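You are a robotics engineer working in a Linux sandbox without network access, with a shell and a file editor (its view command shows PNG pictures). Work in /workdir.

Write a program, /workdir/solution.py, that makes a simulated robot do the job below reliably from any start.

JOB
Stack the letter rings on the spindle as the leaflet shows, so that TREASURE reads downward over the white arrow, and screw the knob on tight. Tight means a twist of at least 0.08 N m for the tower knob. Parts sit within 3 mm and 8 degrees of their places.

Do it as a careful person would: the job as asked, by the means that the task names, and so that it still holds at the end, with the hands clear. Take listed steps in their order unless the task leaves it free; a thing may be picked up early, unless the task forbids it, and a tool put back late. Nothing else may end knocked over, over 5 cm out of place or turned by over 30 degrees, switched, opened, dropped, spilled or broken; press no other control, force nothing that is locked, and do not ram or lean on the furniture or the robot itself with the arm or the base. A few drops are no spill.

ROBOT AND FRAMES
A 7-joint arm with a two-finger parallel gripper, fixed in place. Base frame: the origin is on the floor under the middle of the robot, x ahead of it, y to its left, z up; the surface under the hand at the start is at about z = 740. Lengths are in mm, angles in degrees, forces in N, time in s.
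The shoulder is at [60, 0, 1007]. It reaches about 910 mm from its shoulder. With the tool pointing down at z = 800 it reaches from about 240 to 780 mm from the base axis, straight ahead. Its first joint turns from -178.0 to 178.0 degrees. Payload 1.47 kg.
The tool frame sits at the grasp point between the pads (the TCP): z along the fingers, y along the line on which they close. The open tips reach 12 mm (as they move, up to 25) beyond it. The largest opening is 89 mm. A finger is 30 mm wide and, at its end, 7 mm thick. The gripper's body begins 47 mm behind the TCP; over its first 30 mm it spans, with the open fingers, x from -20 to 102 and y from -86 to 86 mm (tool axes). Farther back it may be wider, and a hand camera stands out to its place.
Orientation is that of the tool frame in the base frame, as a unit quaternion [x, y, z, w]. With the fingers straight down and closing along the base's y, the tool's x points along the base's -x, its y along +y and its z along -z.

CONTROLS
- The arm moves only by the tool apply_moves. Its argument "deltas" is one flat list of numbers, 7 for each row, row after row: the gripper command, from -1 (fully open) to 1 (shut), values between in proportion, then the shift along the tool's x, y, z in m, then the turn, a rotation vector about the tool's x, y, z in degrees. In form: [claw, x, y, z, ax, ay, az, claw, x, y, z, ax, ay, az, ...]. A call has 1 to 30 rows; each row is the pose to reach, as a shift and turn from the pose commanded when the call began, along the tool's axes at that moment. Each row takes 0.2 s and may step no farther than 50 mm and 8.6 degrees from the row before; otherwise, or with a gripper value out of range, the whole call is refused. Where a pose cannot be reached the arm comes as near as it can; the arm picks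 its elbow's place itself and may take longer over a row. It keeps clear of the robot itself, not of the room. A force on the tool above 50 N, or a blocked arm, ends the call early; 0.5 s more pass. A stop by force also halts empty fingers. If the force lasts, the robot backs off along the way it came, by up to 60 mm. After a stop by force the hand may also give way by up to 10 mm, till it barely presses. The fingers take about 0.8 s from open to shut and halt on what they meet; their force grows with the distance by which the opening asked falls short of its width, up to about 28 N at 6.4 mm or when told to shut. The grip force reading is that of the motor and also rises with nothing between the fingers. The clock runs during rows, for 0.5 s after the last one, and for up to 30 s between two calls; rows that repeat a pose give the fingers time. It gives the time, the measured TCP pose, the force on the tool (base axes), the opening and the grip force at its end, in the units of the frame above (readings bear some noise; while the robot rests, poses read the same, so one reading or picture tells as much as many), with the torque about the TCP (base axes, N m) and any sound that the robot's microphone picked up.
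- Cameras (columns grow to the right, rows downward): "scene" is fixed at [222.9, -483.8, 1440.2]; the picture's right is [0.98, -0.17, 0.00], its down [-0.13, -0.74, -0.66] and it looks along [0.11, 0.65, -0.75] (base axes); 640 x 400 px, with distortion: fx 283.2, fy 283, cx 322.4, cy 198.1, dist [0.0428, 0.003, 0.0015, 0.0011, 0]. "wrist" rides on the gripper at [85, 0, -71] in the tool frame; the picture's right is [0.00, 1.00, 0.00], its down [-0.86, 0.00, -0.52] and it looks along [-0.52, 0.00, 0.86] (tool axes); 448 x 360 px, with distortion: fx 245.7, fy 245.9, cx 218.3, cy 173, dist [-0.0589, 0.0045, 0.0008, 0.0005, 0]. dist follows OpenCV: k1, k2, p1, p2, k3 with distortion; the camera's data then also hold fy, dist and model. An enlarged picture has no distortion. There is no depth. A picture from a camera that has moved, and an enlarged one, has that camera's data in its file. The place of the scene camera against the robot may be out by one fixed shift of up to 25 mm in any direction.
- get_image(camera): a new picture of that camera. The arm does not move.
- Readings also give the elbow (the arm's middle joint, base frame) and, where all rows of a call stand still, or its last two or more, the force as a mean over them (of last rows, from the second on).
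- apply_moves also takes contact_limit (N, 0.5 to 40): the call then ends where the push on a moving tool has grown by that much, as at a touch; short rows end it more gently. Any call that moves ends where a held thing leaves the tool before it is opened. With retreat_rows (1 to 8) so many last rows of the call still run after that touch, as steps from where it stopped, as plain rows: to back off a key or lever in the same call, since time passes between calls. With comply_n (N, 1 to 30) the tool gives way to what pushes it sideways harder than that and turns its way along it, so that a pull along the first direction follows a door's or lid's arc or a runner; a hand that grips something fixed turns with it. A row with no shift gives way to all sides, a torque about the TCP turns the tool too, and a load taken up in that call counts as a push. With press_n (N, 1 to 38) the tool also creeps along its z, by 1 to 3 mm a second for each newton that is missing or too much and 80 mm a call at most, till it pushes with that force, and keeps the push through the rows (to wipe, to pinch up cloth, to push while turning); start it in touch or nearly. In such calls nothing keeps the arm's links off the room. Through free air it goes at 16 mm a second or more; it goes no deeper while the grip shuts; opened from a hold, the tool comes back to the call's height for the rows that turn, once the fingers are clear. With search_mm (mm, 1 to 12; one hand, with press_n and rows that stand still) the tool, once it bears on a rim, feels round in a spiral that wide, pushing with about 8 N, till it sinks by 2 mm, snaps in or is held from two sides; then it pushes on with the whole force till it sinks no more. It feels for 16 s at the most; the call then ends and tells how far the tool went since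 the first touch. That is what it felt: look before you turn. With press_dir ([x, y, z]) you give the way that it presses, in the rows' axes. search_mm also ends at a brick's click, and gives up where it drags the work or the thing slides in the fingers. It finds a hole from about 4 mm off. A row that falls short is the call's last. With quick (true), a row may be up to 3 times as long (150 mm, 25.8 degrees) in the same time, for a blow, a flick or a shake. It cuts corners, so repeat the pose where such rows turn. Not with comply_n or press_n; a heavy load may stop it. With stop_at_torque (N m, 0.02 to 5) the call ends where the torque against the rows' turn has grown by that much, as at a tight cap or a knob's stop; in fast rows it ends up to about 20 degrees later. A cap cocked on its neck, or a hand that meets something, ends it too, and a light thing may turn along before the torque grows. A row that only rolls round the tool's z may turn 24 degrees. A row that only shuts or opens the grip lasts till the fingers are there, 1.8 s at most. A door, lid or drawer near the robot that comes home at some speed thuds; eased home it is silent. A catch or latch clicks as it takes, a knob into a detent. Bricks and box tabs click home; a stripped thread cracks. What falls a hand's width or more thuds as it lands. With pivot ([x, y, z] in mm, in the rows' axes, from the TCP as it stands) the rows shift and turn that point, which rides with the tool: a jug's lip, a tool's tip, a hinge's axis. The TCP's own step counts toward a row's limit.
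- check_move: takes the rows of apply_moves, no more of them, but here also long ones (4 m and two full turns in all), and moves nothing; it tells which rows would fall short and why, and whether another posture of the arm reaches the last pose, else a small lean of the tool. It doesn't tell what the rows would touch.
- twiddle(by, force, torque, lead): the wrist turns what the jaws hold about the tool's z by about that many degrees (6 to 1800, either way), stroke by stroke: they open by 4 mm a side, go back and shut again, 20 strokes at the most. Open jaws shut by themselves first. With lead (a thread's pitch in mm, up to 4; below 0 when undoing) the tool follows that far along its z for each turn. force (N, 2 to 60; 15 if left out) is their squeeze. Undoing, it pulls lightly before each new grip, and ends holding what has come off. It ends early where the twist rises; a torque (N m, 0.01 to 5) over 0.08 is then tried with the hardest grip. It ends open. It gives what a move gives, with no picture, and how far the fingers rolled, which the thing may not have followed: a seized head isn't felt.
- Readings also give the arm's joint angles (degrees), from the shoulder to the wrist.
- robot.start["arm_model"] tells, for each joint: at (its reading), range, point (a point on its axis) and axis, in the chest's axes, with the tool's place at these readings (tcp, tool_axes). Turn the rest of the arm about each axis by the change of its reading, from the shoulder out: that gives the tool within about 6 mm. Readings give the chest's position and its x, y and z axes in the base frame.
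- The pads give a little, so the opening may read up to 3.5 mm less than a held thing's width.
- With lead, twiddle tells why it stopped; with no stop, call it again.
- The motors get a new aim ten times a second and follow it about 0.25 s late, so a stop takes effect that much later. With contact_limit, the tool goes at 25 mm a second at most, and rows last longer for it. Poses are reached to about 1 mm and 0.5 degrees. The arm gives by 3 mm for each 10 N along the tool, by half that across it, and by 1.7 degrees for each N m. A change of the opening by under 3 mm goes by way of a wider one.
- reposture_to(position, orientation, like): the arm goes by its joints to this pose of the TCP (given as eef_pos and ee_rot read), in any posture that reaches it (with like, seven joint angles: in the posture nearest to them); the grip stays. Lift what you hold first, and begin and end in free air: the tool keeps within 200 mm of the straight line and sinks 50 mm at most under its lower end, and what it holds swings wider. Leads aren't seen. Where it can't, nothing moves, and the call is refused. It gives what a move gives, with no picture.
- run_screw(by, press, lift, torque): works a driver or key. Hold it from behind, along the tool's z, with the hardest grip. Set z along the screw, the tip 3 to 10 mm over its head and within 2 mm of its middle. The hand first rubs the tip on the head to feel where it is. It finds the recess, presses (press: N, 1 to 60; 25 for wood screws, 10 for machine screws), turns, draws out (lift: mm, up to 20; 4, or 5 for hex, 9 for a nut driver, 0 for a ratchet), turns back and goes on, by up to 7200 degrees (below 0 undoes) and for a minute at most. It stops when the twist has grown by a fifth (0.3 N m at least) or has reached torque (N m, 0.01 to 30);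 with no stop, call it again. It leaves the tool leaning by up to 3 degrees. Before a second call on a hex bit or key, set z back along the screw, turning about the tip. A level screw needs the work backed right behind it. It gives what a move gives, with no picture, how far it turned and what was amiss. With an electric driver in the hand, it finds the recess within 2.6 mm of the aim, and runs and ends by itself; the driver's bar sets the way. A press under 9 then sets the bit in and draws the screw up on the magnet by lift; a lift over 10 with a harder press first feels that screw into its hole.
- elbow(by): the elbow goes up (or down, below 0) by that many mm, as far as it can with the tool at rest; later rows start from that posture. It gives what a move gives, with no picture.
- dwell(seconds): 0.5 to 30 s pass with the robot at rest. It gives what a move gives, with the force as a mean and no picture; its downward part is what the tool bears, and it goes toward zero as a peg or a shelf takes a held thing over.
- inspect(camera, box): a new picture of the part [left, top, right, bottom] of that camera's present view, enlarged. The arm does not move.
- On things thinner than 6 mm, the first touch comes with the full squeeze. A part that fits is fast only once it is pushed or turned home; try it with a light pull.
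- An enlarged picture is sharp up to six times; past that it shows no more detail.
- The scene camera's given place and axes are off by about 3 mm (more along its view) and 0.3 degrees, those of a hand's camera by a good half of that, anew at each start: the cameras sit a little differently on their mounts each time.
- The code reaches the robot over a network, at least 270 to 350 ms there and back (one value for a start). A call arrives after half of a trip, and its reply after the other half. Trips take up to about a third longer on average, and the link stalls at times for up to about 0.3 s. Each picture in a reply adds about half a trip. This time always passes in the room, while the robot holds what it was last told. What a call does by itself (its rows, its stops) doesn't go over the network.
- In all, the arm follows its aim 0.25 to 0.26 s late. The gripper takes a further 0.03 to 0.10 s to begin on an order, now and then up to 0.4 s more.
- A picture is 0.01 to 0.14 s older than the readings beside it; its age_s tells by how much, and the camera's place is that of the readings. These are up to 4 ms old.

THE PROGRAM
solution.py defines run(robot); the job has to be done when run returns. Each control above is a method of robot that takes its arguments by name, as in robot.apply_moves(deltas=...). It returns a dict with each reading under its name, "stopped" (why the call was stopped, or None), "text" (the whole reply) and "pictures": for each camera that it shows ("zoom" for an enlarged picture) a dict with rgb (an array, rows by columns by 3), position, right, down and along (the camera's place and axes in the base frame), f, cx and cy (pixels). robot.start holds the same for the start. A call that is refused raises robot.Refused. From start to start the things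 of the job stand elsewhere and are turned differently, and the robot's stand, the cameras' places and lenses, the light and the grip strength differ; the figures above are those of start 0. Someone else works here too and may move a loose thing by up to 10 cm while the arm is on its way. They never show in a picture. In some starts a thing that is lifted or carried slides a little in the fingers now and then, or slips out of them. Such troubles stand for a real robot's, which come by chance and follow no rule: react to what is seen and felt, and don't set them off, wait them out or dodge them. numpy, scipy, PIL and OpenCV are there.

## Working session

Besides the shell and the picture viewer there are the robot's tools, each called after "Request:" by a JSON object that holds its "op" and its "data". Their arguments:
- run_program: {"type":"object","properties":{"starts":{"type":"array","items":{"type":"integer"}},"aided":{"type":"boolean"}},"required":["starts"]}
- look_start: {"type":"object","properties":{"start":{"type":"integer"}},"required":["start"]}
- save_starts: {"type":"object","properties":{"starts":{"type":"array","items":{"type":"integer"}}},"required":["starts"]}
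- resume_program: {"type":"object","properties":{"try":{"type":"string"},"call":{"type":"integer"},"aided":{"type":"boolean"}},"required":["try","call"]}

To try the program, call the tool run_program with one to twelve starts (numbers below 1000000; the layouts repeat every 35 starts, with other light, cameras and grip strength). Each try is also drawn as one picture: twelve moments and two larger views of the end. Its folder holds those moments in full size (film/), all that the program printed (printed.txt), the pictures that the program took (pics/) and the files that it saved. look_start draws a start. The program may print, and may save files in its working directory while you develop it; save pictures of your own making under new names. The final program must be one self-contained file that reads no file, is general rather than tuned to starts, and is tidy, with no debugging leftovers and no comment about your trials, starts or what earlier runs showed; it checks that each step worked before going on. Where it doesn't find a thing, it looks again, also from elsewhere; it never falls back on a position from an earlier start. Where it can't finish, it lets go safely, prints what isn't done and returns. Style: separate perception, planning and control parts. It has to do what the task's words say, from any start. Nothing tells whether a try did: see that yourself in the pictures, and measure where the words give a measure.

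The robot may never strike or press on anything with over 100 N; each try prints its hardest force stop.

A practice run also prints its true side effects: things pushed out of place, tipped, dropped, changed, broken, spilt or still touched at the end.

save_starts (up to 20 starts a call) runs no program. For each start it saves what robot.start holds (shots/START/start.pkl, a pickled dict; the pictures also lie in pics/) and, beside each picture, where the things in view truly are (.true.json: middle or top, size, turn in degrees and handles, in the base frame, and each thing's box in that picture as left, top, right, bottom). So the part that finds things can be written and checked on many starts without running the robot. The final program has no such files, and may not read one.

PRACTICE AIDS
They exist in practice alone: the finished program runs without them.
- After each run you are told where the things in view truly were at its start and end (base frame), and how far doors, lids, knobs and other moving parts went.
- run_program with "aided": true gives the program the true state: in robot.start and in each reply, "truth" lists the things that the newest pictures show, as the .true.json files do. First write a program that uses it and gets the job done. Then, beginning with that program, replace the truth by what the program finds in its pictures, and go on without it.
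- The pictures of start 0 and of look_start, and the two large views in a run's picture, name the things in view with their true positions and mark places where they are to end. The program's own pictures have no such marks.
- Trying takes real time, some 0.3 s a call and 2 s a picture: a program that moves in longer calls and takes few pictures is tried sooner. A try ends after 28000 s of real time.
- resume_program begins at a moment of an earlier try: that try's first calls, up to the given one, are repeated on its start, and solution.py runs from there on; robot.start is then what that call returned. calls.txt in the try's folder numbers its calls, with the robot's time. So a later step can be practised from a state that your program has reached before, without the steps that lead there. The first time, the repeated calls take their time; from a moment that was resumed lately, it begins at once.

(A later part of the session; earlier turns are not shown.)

Request:
{"op": "run_program", "data": {"starts": [124,125,126,127,128,129,130,131,132,133,134,135]}}

```text
start 124: the program ran to its end; ended at 920 s after 520 calls; force stops 0; side effects: none; picture: runs/036_start124/film.png
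truly, at the start (base frame, mm): letter ring middle [683.0, 436.0, 746.0], turned 49.0 degrees; letter ring middle [678.0, 524.0, 746.0], turned 67.0 degrees; letter ring middle [481.0, -19.0, 746.0], turned -142.0 degrees; letter ring middle [330.0, 438.0, 746.0], turned 117.0 degrees; letter ring middle [560.0, 406.0, 746.0], turned -60.0 degrees; letter ring middle [390.0, 261.0, 746.0], turned -115.0 degrees; letter ring middle [459.0, 118.0, 746.0], turned 89.0 degrees; letter ring middle [460.0, 469.0, 746.0], turned 161.0 degrees; tower knob middle [602.0, 106.0, 749.0], turned 135.0 degrees; type block middle [480.0, -149.0, 756.0], turned -86.0 degrees; type block middle [480.0, -202.0, 756.0], turned -86.0 degrees; type block middle [536.0, -149.0, 756.0], turned -90.0 degrees; type block middle [536.0, -202.0, 756.0], turned -89.0 degrees; type block middle [480.0, -255.0, 756.0], turned -93.0 degrees; type block middle [536.0, -255.0, 756.0], turned -98.0 degrees; type block middle [592.0, -149.0, 756.0], turned -88.0 degrees
truly, at the end (base frame, mm): letter ring middle [595.0, 299.0, 772.0], turned -94.0 degrees; letter ring middle [595.0, 300.0, 785.0], turned -90.0 degrees; letter ring middle [595.0, 300.0, 798.0], turned -90.0 degrees; letter ring middle [595.0, 300.0, 811.0], turned -90.0 degrees; letter ring middle [595.0, 300.0, 824.0], turned -90.0 degrees; letter ring middle [595.0, 300.0, 837.0], turned -90.0 degrees; letter ring middle [595.0, 300.0, 850.0], turned -90.0 degrees; letter ring middle [595.0, 300.0, 863.0], turned -90.0 degrees; tower knob middle [595.0, 300.0, 881.0], turned -71.0 degrees; code tower base middle [595.0, 300.0, 811.0], turned -90.0 degrees
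Setback while trying to stack the green ring: the green is not where it was
Done: TREASURE stands over the arrow and the knob is tight.

start 125: the program ran to its end; ended at 822 s after 483 calls; force stops 0; side effects: none; picture: runs/036_start125/film.png
truly, at the start (base frame, mm): letter ring middle [660.0, 176.0, 746.0], turned -117.0 degrees; letter ring middle [708.0, 452.0, 746.0], turned 138.0 degrees; letter ring middle [564.0, 151.0, 746.0], turned 172.0 degrees; letter ring middle [518.0, 621.0, 746.0], turned -96.0 degrees; letter ring middle [416.0, 375.0, 746.0], turned -128.0 degrees; letter ring middle [377.0, 197.0, 746.0], turned 53.0 degrees; letter ring middle [451.0, 109.0, 746.0], turned -121.0 degrees; letter ring middle [568.0, 404.0, 746.0], turned -120.0 degrees; tower knob middle [655.0, 64.0, 749.0], turned 88.0 degrees; type block middle [480.0, -149.0, 756.0], turned -86.0 degrees; type block middle [536.0, -149.0, 756.0], turned -90.0 degrees; type block middle [480.0, -202.0, 756.0], turned -86.0 degrees; type block middle [536.0, -202.0, 756.0], turned -89.0 degrees; type block middle [592.0, -149.0, 756.0], turned -88.0 degrees; type block middle [480.0, -255.0, 756.0], turned -93.0 degrees; type block middle [592.0, -202.0, 756.0], turned -98.0 degrees
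truly, at the end (base frame, mm): letter ring middle [596.0, 299.0, 772.0], turned -91.0 degrees; letter ring middle [597.0, 299.0, 785.0], turned -91.0 degrees; letter ring middle [597.0, 299.0, 798.0], turned -91.0 degrees; letter ring middle [596.0, 299.0, 811.0], turned -91.0 degrees; letter ring middle [596.0, 299.0, 824.0], turned -91.0 degrees; letter ring middle [596.0, 299.0, 837.0], turned -92.0 degrees; letter ring middle [596.0, 299.0, 850.0], turned -92.0 degrees; letter ring middle [596.0, 299.0, 863.0], turned -92.0 degrees; tower knob middle [596.0, 299.0, 881.0], turned -104.0 degrees; code tower base middle [596.0, 299.0, 811.0], turned -92.0 degrees
Setback while trying to stack the yellow ring: stopped in row 12: the held thing left the tool; the commanded pose is now the measured one
Done: TREASURE stands over the arrow and the knob is tight.

start 126: the program ran to its end; ended at 947 s after 562 calls; force stops 0; side effects: none; picture: runs/036_start126/film.png
truly, at the start (base frame, mm): letter ring middle [565.0, -80.0, 746.0], turned -144.0 degrees; letter ring middle [512.0, 231.0, 746.0], turned -131.0 degrees; letter ring middle [628.0, 80.0, 746.0], turned -64.0 degrees; letter ring middle [535.0, 150.0, 746.0], turned 155.0 degrees; letter ring middle [609.0, 398.0, 746.0], turned 83.0 degrees; letter ring middle [768.0, 29.0, 746.0], turned 178.0 degrees; letter ring middle [718.0, 394.0, 746.0], turned 74.0 degrees; letter ring middle [517.0, 450.0, 746.0], turned 80.0 degrees; tower knob middle [762.0, 100.0, 749.0], turned 156.0 degrees; type block middle [530.0, -249.0, 756.0], turned -86.0 degrees; type block middle [586.0, -249.0, 756.0], turned -90.0 degrees; type block middle [530.0, -302.0, 756.0],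 turned -86.0 degrees; type block middle [642.0, -249.0, 756.0], turned -88.0 degrees; type block middle [586.0, -302.0, 756.0], turned -89.0 degrees; type block middle [530.0, -355.0, 756.0], turned -93.0 degrees; type block middle [642.0, -302.0, 756.0], turned -98.0 degrees
truly, at the end (base frame, mm): letter ring middle [645.0, 200.0, 772.0], turned -90.0 degrees; letter ring middle [645.0, 200.0, 785.0], turned -90.0 degrees; letter ring middle [645.0, 200.0, 798.0], turned -90.0 degrees; letter ring middle [645.0, 200.0, 811.0], turned -90.0 degrees; letter ring middle [645.0, 200.0, 824.0], turned -90.0 degrees; letter ring middle [645.0, 200.0, 837.0], turned -90.0 degrees; letter ring middle [645.0, 200.0, 850.0], turned -90.0 degrees; letter ring middle [645.0, 199.0, 863.0], turned -90.0 degrees; tower knob middle [645.0, 200.0, 881.0], turned -69.0 degrees; code tower base middle [645.0, 200.0, 811.0], turned -90.0 degrees
Setback while trying to stack the orange ring: stopped in row 9: the held thing left the tool; the commanded pose is now the measured one
Done: TREASURE stands over the arrow and the knob is tight.

start 127: the program ran to its end; ended at 829 s after 458 calls; force stops 0; side effects: none; picture: runs/036_start127/film.png
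truly, at the start (base frame, mm): letter ring middle [378.0, 80.0, 746.0], turned -140.0 degrees; letter ring middle [484.0, 355.0, 746.0], turned 145.0 degrees; letter ring middle [468.0, 167.0, 746.0], turned -174.0 degrees; letter ring middle [579.0, 454.0, 746.0], turned -12.0 degrees; letter ring middle [672.0, 448.0, 746.0], turned -64.0 degrees; letter ring middle [600.0, 357.0, 746.0], turned -141.0 degrees; letter ring middle [698.0, -109.0, 746.0], turned -74.0 degrees; letter ring middle [666.0, 87.0, 746.0], turned 17.0 degrees; tower knob middle [485.0, 56.0, 749.0], turned 28.0 degrees; type block middle [480.0, -249.0, 756.0], turned -86.0 degrees; type block middle [480.0, -302.0, 756.0], turned -86.0 degrees; type block middle [536.0, -249.0, 756.0], turned -90.0 degrees; type block middle [536.0, -302.0, 756.0], turned -89.0 degrees; type block middle [480.0, -355.0, 756.0], turned -93.0 degrees; type block middle [536.0, -355.0, 756.0], turned -98.0 degrees; type block middle [592.0, -249.0, 756.0], turned -88.0 degrees
truly, at the end (base frame, mm): letter ring middle [595.0, 200.0, 772.0], turned -88.0 degrees; letter ring middle [595.0, 200.0, 785.0], turned -89.0 degrees; letter ring middle [595.0, 200.0, 798.0], turned -89.0 degrees; letter ring middle [595.0, 200.0, 811.0], turned -89.0 degrees; letter ring middle [595.0, 200.0, 824.0], turned -89.0 degrees; letter ring middle [595.0, 200.0, 837.0], turned -89.0 degrees; letter ring middle [594.0, 200.0, 850.0], turned -89.0 degrees; letter ring middle [594.0, 200.0, 863.0], turned -88.0 degrees; tower knob middle [594.0, 200.0, 881.0], turned 159.0 degrees; code tower base middle [594.0, 200.0, 811.0], turned -89.0 degrees
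Done: TREASURE stands over the arrow and the knob is tight.

start 128: the program ran to its end; ended at 902 s after 517 calls; force stops 0; side effects: none; picture: runs/036_start128/film.png
truly, at the start (base frame, mm): letter ring middle [400.0, 209.0, 746.0], turned 148.0 degrees; letter ring middle [704.0, 449.0, 746.0], turned 78.0 degrees; letter ring middle [475.0, 90.0, 746.0], turned 117.0 degrees; letter ring middle [408.0, 490.0, 746.0], turned -140.0 degrees; letter ring middle [515.0, 512.0, 746.0], turned -125.0 degrees; letter ring middle [596.0, 174.0, 746.0], turned 7.0 degrees; letter ring middle [432.0, 403.0, 746.0], turned 156.0 degrees; letter ring middle [505.0, 645.0, 746.0], turned -139.0 degrees; tower knob middle [470.0, 292.0, 749.0], turned -60.0 degrees; code tower base middle [595.0, 350.0, 811.0], turned -90.0 degrees
truly, at the end (base frame, mm): letter ring middle [594.0, 352.0, 772.0], turned -91.0 degrees; letter ring middle [594.0, 352.0, 785.0], turned -91.0 degrees; letter ring middle [594.0, 352.0, 798.0], turned -91.0 degrees; letter ring middle [594.0, 352.0, 811.0], turned -91.0 degrees; letter ring middle [594.0, 352.0, 824.0], turned -91.0 degrees; letter ring middle [594.0, 352.0, 837.0], turned -91.0 degrees; letter ring middle [594.0, 352.0, 850.0], turned -91.0 degrees; letter ring middle [594.0, 352.0, 863.0], turned -91.0 degrees; tower knob middle [594.0, 352.0, 881.0], turned 126.0 degrees; code tower base middle [594.0, 352.0, 811.0], turned -91.0 degrees
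Done: TREASURE stands over the arrow and the knob is tight.

start 129: the program ran to its end; ended at 833 s after 492 calls; force stops 0; side effects: none; picture: runs/036_start129/film.png
truly, at the start (base frame, mm): letter ring middle [532.0, 67.0, 746.0], turned -146.0 degrees; letter ring middle [470.0, 347.0, 746.0], turned -58.0 degrees; letter ring middle [651.0, 78.0, 746.0], turned -95.0 degrees; letter ring middle [711.0, 444.0, 746.0], turned -131.0 degrees; letter ring middle [382.0, 192.0, 746.0], turned 153.0 degrees; letter ring middle [546.0, 144.0, 746.0], turned -83.0 degrees; letter ring middle [489.0, 266.0, 746.0], turned -119.0 degrees; letter ring middle [389.0, 372.0, 746.0], turned 17.0 degrees; tower knob middle [726.0, 157.0, 749.0], turned 116.0 degrees; type block middle [480.0, -149.0, 756.0], turned -86.0 degrees; type block middle [480.0, -202.0, 756.0], turned -86.0 degrees; type block middle [536.0, -149.0, 756.0], turned -90.0 degrees; type block middle [536.0, -202.0, 756.0], turned -89.0 degrees; type block middle [480.0, -255.0, 756.0], turned -93.0 degrees; type block middle [592.0, -149.0, 756.0], turned -88.0 degrees; type block middle [536.0, -255.0, 756.0], turned -98.0 degrees
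truly, at the end (base frame, mm): letter ring middle [596.0, 301.0, 772.0], turned -92.0 degrees; letter ring middle [596.0, 300.0, 785.0], turned -92.0 degrees; letter ring middle [597.0, 300.0, 798.0], turned -92.0 degrees; letter ring middle [596.0, 300.0, 811.0], turned -92.0 degrees; letter ring middle [596.0, 300.0, 824.0], turned -92.0 degrees; letter ring middle [596.0, 300.0, 837.0], turned -92.0 degrees; letter ring middle [596.0, 301.0, 850.0], turned -92.0 degrees; letter ring middle [596.0, 301.0, 863.0], turned -92.0 degrees; tower knob middle [596.0, 300.0, 881.0], turned 119.0 degrees; code tower base middle [596.0, 300.0, 811.0], turned -92.0 degrees
Done: TREASURE stands over the arrow and the knob is tight.

start 130: the program ran to its end; ended at 941 s after 570 calls; force stops 0; side effects: none; picture: runs/036_start130/film.png
truly, at the start (base frame, mm): letter ring middle [429.0, 121.0, 746.0], turned -94.0 degrees; letter ring middle [571.0, 396.0, 746.0], turned 129.0 degrees; letter ring middle [495.0, 237.0, 746.0], turned 36.0 degrees; letter ring middle [594.0, 545.0, 746.0], turned -45.0 degrees; letter ring middle [409.0, 238.0, 746.0], turned 72.0 degrees; letter ring middle [695.0, 107.0, 746.0], turned 179.0 degrees; letter ring middle [500.0, -29.0, 746.0], turned 172.0 degrees; letter ring middle [475.0, 554.0, 746.0], turned -101.0 degrees; tower knob middle [721.0, 198.0, 749.0], turned 70.0 degrees; type block middle [480.0, -199.0, 756.0], turned -86.0 degrees; type block middle [536.0, -199.0, 756.0], turned -90.0 degrees; type block middle [480.0, -252.0, 756.0], turned -86.0 degrees; type block middle [592.0, -199.0, 756.0], turned -88.0 degrees; type block middle [536.0, -252.0, 756.0], turned -89.0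 degrees; type block middle [592.0, -252.0, 756.0], turned -98.0 degrees; type block middle [480.0, -305.0, 756.0], turned -93.0 degrees
truly, at the end (base frame, mm): letter ring middle [596.0, 250.0, 772.0], turned -90.0 degrees; letter ring middle [595.0, 250.0, 785.0], turned -90.0 degrees; letter ring middle [595.0, 250.0, 798.0], turned -90.0 degrees; letter ring middle [595.0, 250.0, 811.0], turned -90.0 degrees; letter ring middle [595.0, 250.0, 824.0], turned -90.0 degrees; letter ring middle [595.0, 250.0, 837.0], turned -90.0 degrees; letter ring middle [595.0, 250.0, 850.0], turned -90.0 degrees; letter ring middle [595.0, 250.0, 863.0], turned -90.0 degrees; tower knob middle [595.0, 250.0, 881.0], turned -85.0 degrees; code tower base middle [595.0, 250.0, 811.0], turned -90.0 degrees
Setback while trying to stack the orange ring: the orange is not where it was
Done: TREASURE stands over the arrow and the knob is tight.

start 131: the program ran to its end; ended at 953 s after 543 calls; force stops 0; side effects: none; picture: runs/036_start131/film.png
truly, at the start (base frame, mm): letter ring middle [468.0, 345.0, 746.0], turned -53.0 degrees; letter ring middle [554.0, 462.0, 746.0], turned 90.0 degrees; letter ring middle [605.0, 155.0, 746.0], turned 126.0 degrees; letter ring middle [562.0, 625.0, 746.0], turned 112.0 degrees; letter ring middle [714.0, 173.0, 746.0], turned -85.0 degrees; letter ring middle [575.0, 68.0, 746.0], turned 19.0 degrees; letter ring middle [521.0, 202.0, 746.0], turned 135.0 degrees; letter ring middle [653.0, 442.0, 746.0], turned 134.0 degrees; tower knob middle [721.0, 2.0, 749.0], turned 140.0 degrees; code tower base middle [645.0, 300.0, 811.0], turned -90.0 degrees
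truly, at the end (base frame, mm): letter ring middle [645.0, 302.0, 772.0], turned -95.0 degrees; letter ring middle [645.0, 301.0, 785.0], turned -94.0 degrees; letter ring middle [645.0, 301.0, 798.0], turned -94.0 degrees; letter ring middle [645.0, 301.0, 811.0], turned -94.0 degrees; letter ring middle [645.0, 301.0, 824.0], turned -94.0 degrees; letter ring middle [645.0, 301.0, 837.0], turned -94.0 degrees; letter ring middle [645.0, 301.0, 850.0], turned -94.0 degrees; letter ring middle [645.0, 301.0, 863.0], turned -94.0 degrees; tower knob middle [645.0, 301.0, 881.0], turned -59.0 degrees; code tower base middle [645.0, 301.0, 811.0], turned -95.0 degrees
Done: TREASURE stands over the arrow and the knob is tight.

start 132: the program ran to its end; ended at 821 s after 464 calls; force stops 0; side effects: none; picture: runs/036_start132/film.png
truly, at the start (base frame, mm): letter ring middle [391.0, 60.0, 746.0], turned -143.0 degrees; letter ring middle [355.0, 291.0, 746.0], turned 90.0 degrees; letter ring middle [538.0, 63.0, 746.0], turned 124.0 degrees; letter ring middle [421.0, 148.0, 746.0], turned 101.0 degrees; letter ring middle [718.0, 174.0, 746.0], turned -82.0 degrees; letter ring middle [725.0, -81.0, 746.0], turned -135.0 degrees; letter ring middle [547.0, -39.0, 746.0], turned -107.0 degrees; letter ring middle [379.0, 392.0, 746.0], turned -138.0 degrees; tower knob middle [667.0, 298.0, 749.0], turned 21.0 degrees; type block middle [480.0, -249.0, 756.0], turned -86.0 degrees; type block middle [480.0, -302.0, 756.0], turned -86.0 degrees; type block middle [536.0, -249.0, 756.0], turned -90.0 degrees; type block middle [480.0, -355.0, 756.0], turned -93.0 degrees; type block middle [536.0, -302.0, 756.0], turned -89.0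 degrees; type block middle [536.0, -355.0, 756.0], turned -98.0 degrees; type block middle [592.0, -249.0, 756.0], turned -88.0 degrees
truly, at the end (base frame, mm): letter ring middle [594.0, 199.0, 772.0], turned -91.0 degrees; letter ring middle [595.0, 199.0, 785.0], turned -91.0 degrees; letter ring middle [594.0, 199.0, 798.0], turned -91.0 degrees; letter ring middle [594.0, 199.0, 811.0], turned -91.0 degrees; letter ring middle [594.0, 199.0, 824.0], turned -91.0 degrees; letter ring middle [594.0, 199.0, 837.0], turned -91.0 degrees; letter ring middle [594.0, 199.0, 850.0], turned -92.0 degrees; letter ring middle [595.0, 199.0, 863.0], turned -91.0 degrees; tower knob middle [595.0, 199.0, 881.0], turned 150.0 degrees; code tower base middle [595.0, 199.0, 811.0], turned -91.0 degrees
Done: TREASURE stands over the arrow and the knob is tight.

start 133: the program ran to its end; ended at 909 s after 495 calls; force stops 0; side effects: none; picture: runs/036_start133/film.png
truly, at the start (base frame, mm): letter ring middle [387.0, 33.0, 746.0], turned -104.0 degrees; letter ring middle [618.0, -33.0, 746.0], turned 113.0 degrees; letter ring middle [709.0, -70.0, 746.0], turned 149.0 degrees; letter ring middle [707.0, 87.0, 746.0], turned -111.0 degrees; letter ring middle [652.0, 328.0, 746.0], turned -17.0 degrees; letter ring middle [696.0, -205.0, 746.0], turned 140.0 degrees; letter ring middle [652.0, 216.0, 746.0], turned 153.0 degrees; letter ring middle [487.0, 241.0, 746.0], turned -177.0 degrees; tower knob middle [582.0, -123.0, 749.0], turned -105.0 degrees; code tower base middle [595.0, 100.0, 811.0], turned -90.0 degrees
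truly, at the end (base frame, mm): letter ring middle [595.0, 100.0, 772.0], turned -90.0 degrees; letter ring middle [595.0, 100.0, 785.0], turned -90.0 degrees; letter ring middle [595.0, 100.0, 798.0], turned -90.0 degrees; letter ring middle [595.0, 100.0, 811.0], turned -90.0 degrees; letter ring middle [595.0, 100.0, 824.0], turned -90.0 degrees; letter ring middle [595.0, 100.0, 837.0], turned -92.0 degrees; letter ring middle [595.0, 100.0, 850.0], turned -91.0 degrees; letter ring middle [595.0, 100.0, 863.0], turned -92.0 degrees; tower knob middle [595.0, 100.0, 881.0], turned 59.0 degrees; code tower base middle [595.0, 100.0, 811.0], turned -90.0 degrees; leaflet middle [865.0, 108.0, 873.0], turned -90.0 degrees
Done: TREASURE stands over the arrow and the knob is tight.

start 134: the program ran to its end; ended at 849 s after 497 calls; force stops 0; side effects: none; picture: runs/036_start134/film.png
truly, at the start (base frame, mm): letter ring middle [683.0, 262.0, 746.0], turned 157.0 degrees; letter ring middle [399.0, 135.0, 746.0], turned -166.0 degrees; letter ring middle [711.0, 48.0, 746.0], turned -176.0 degrees; letter ring middle [461.0, 39.0, 746.0], turned 151.0 degrees; letter ring middle [606.0, 299.0, 746.0], turned 162.0 degrees; letter ring middle [534.0, -6.0, 746.0], turned -90.0 degrees; letter ring middle [622.0, -25.0, 746.0], turned 163.0 degrees; letter ring middle [715.0, 184.0, 746.0], turned -5.0 degrees; tower knob middle [467.0, 184.0, 749.0], turned 172.0 degrees; code tower base middle [595.0, 100.0, 811.0], turned -90.0 degrees
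truly, at the end (base frame, mm): letter ring middle [595.0, 99.0, 772.0], turned -91.0 degrees; letter ring middle [595.0, 99.0, 785.0], turned -91.0 degrees; letter ring middle [595.0, 99.0, 798.0], turned -91.0 degrees; letter ring middle [595.0, 99.0, 811.0], turned -91.0 degrees; letter ring middle [595.0, 99.0, 824.0], turned -91.0 degrees; letter ring middle [595.0, 99.0, 837.0], turned -91.0 degrees; letter ring middle [595.0, 99.0, 850.0], turned -91.0 degrees; letter ring middle [595.0, 99.0, 863.0], turned -91.0 degrees; tower knob middle [595.0, 99.0, 881.0], turned -85.0 degrees; code tower base middle [595.0, 99.0, 811.0], turned -91.0 degrees; leaflet middle [873.0, 100.0, 873.0], turned -89.0 degrees
Setback while trying to screw the knob on: the knob is not where it was
Done: TREASURE stands over the arrow and the knob is tight.

start 135: the program ran to its end; ended at 804 s after 459 calls; force stops 0; side effects: none; picture: runs/036_start135/film.png
truly, at the start (base frame, mm): letter ring middle [662.0, 330.0, 746.0], turned -176.0 degrees; letter ring middle [466.0, 233.0, 746.0], turned -78.0 degrees; letter ring middle [511.0, -41.0, 746.0], turned -50.0 degrees; letter ring middle [571.0, 468.0, 746.0], turned -101.0 degrees; letter ring middle [705.0, 192.0, 746.0], turned 42.0 degrees; letter ring middle [659.0, 38.0, 746.0], turned 83.0 degrees; letter ring middle [549.0, 331.0, 746.0], turned 95.0 degrees; letter ring middle [697.0, 414.0, 746.0], turned -95.0 degrees; tower knob middle [485.0, 80.0, 749.0], turned 139.0 degrees; type block middle [480.0, -249.0, 756.0], turned -86.0 degrees; type block middle [536.0, -249.0, 756.0], turned -90.0 degrees; code tower base middle [595.0, 200.0, 811.0], turned -90.0 degrees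; type block middle [480.0, -302.0, 756.0], turned -86.0 degrees; type block middle [592.0, -249.0, 756.0], turned -88.0 degrees
truly, at the end (base frame, mm): letter ring middle [596.0, 201.0, 772.0], turned -90.0 degrees; letter ring middle [596.0, 201.0, 785.0], turned -90.0 degrees; letter ring middle [596.0, 201.0, 798.0], turned -90.0 degrees; letter ring middle [597.0, 201.0, 811.0], turned -90.0 degrees; letter ring middle [596.0, 201.0, 824.0], turned -90.0 degrees; letter ring middle [597.0, 201.0, 837.0], turned -90.0 degrees; letter ring middle [597.0, 201.0, 850.0], turned -90.0 degrees; letter ring middle [597.0, 201.0, 863.0], turned -90.0 degrees; tower knob middle [597.0, 201.0, 881.0], turned -75.0 degrees; code tower base middle [597.0, 201.0, 811.0], turned -90.0 degrees
Done: TREASURE stands over the arrow and the knob is tight.
```

```bash
cd /workdir; cmp solution.py runs/036_start135/solution.py && echo same; grep -n "open(\|np.load\|imwrite\|truth\|import time\|sleep" solution.py; grep -n "print(" solution.py; python -m pyflakes solution.py 2>&1 | head; awk 'length>125' solution.py | wc -l; python - <<'E'
import cv2,numpy as np
ims=[cv2.resize(cv2.imread(f'runs/036_start{s}/film.png'),None,fx=.75,fy=.75,interpolation=cv2.INTER_AREA) for s in (125,126)]
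cv2.imwrite('dev/slips_036.png',np.hstack(ims))
E
```

```text
same
1333:            print(f"Not finished: could not {trouble}. Not in place: {', '.join(missing)}.")
1335:            print(f"Done: {WORD} stands over the arrow and the knob is tight.")
1345:                print(f"Setback while trying to {what}: {trouble}")
1360:                print(f"Setback while clearing the hand: {trouble}")
1366:            print(f"The hand stays where it is: {trouble}")
python3.13: No module named pyflakes
0
```

View /workdir/dev/slips_036.png

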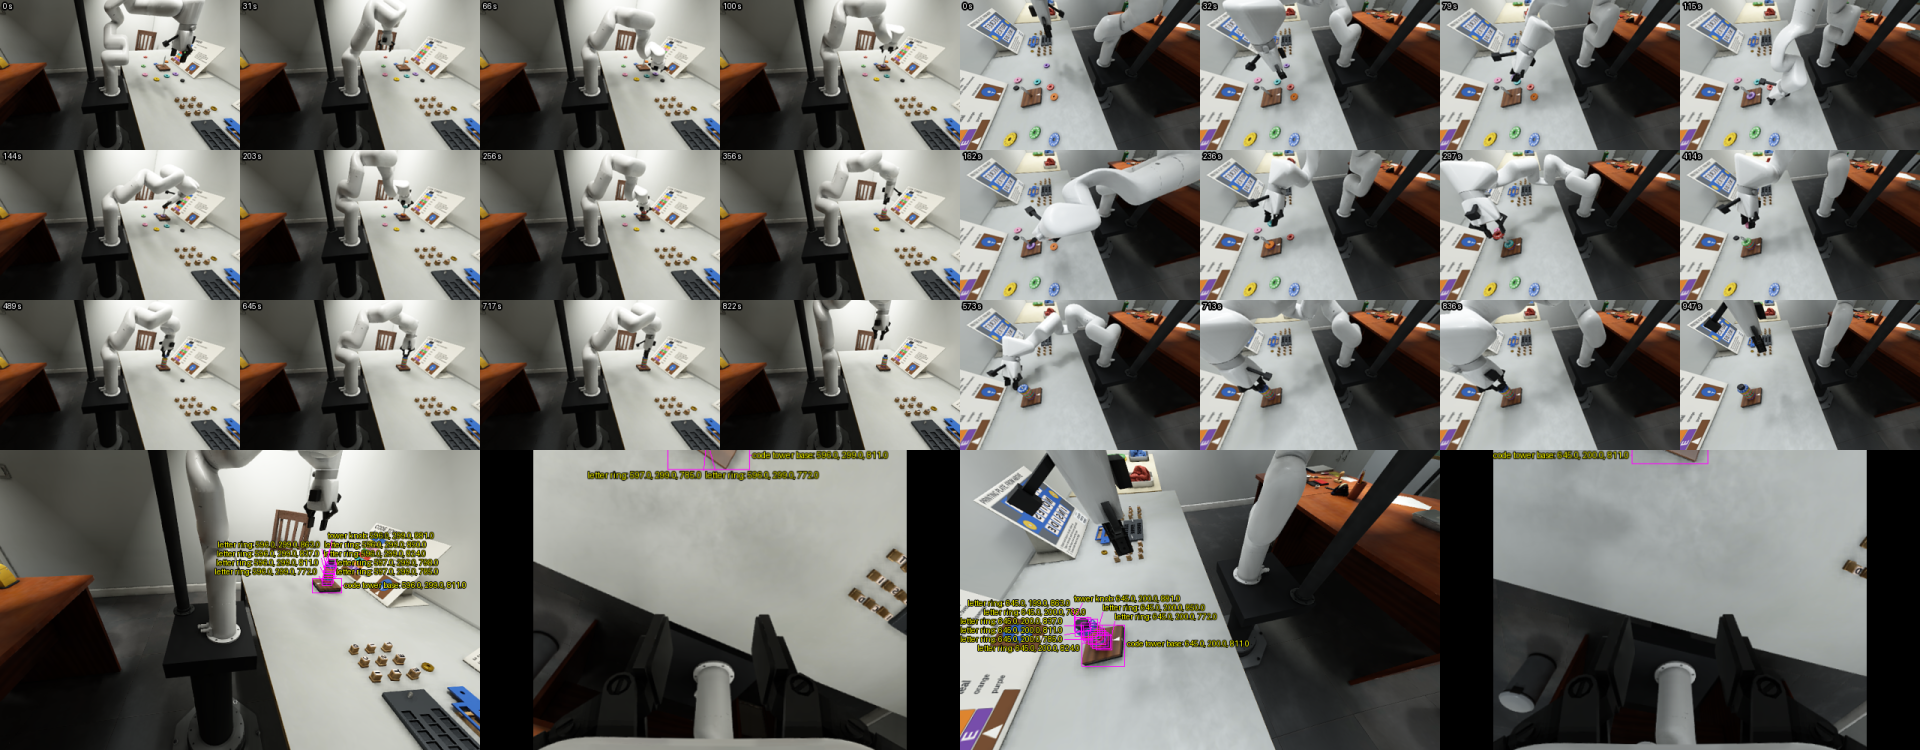

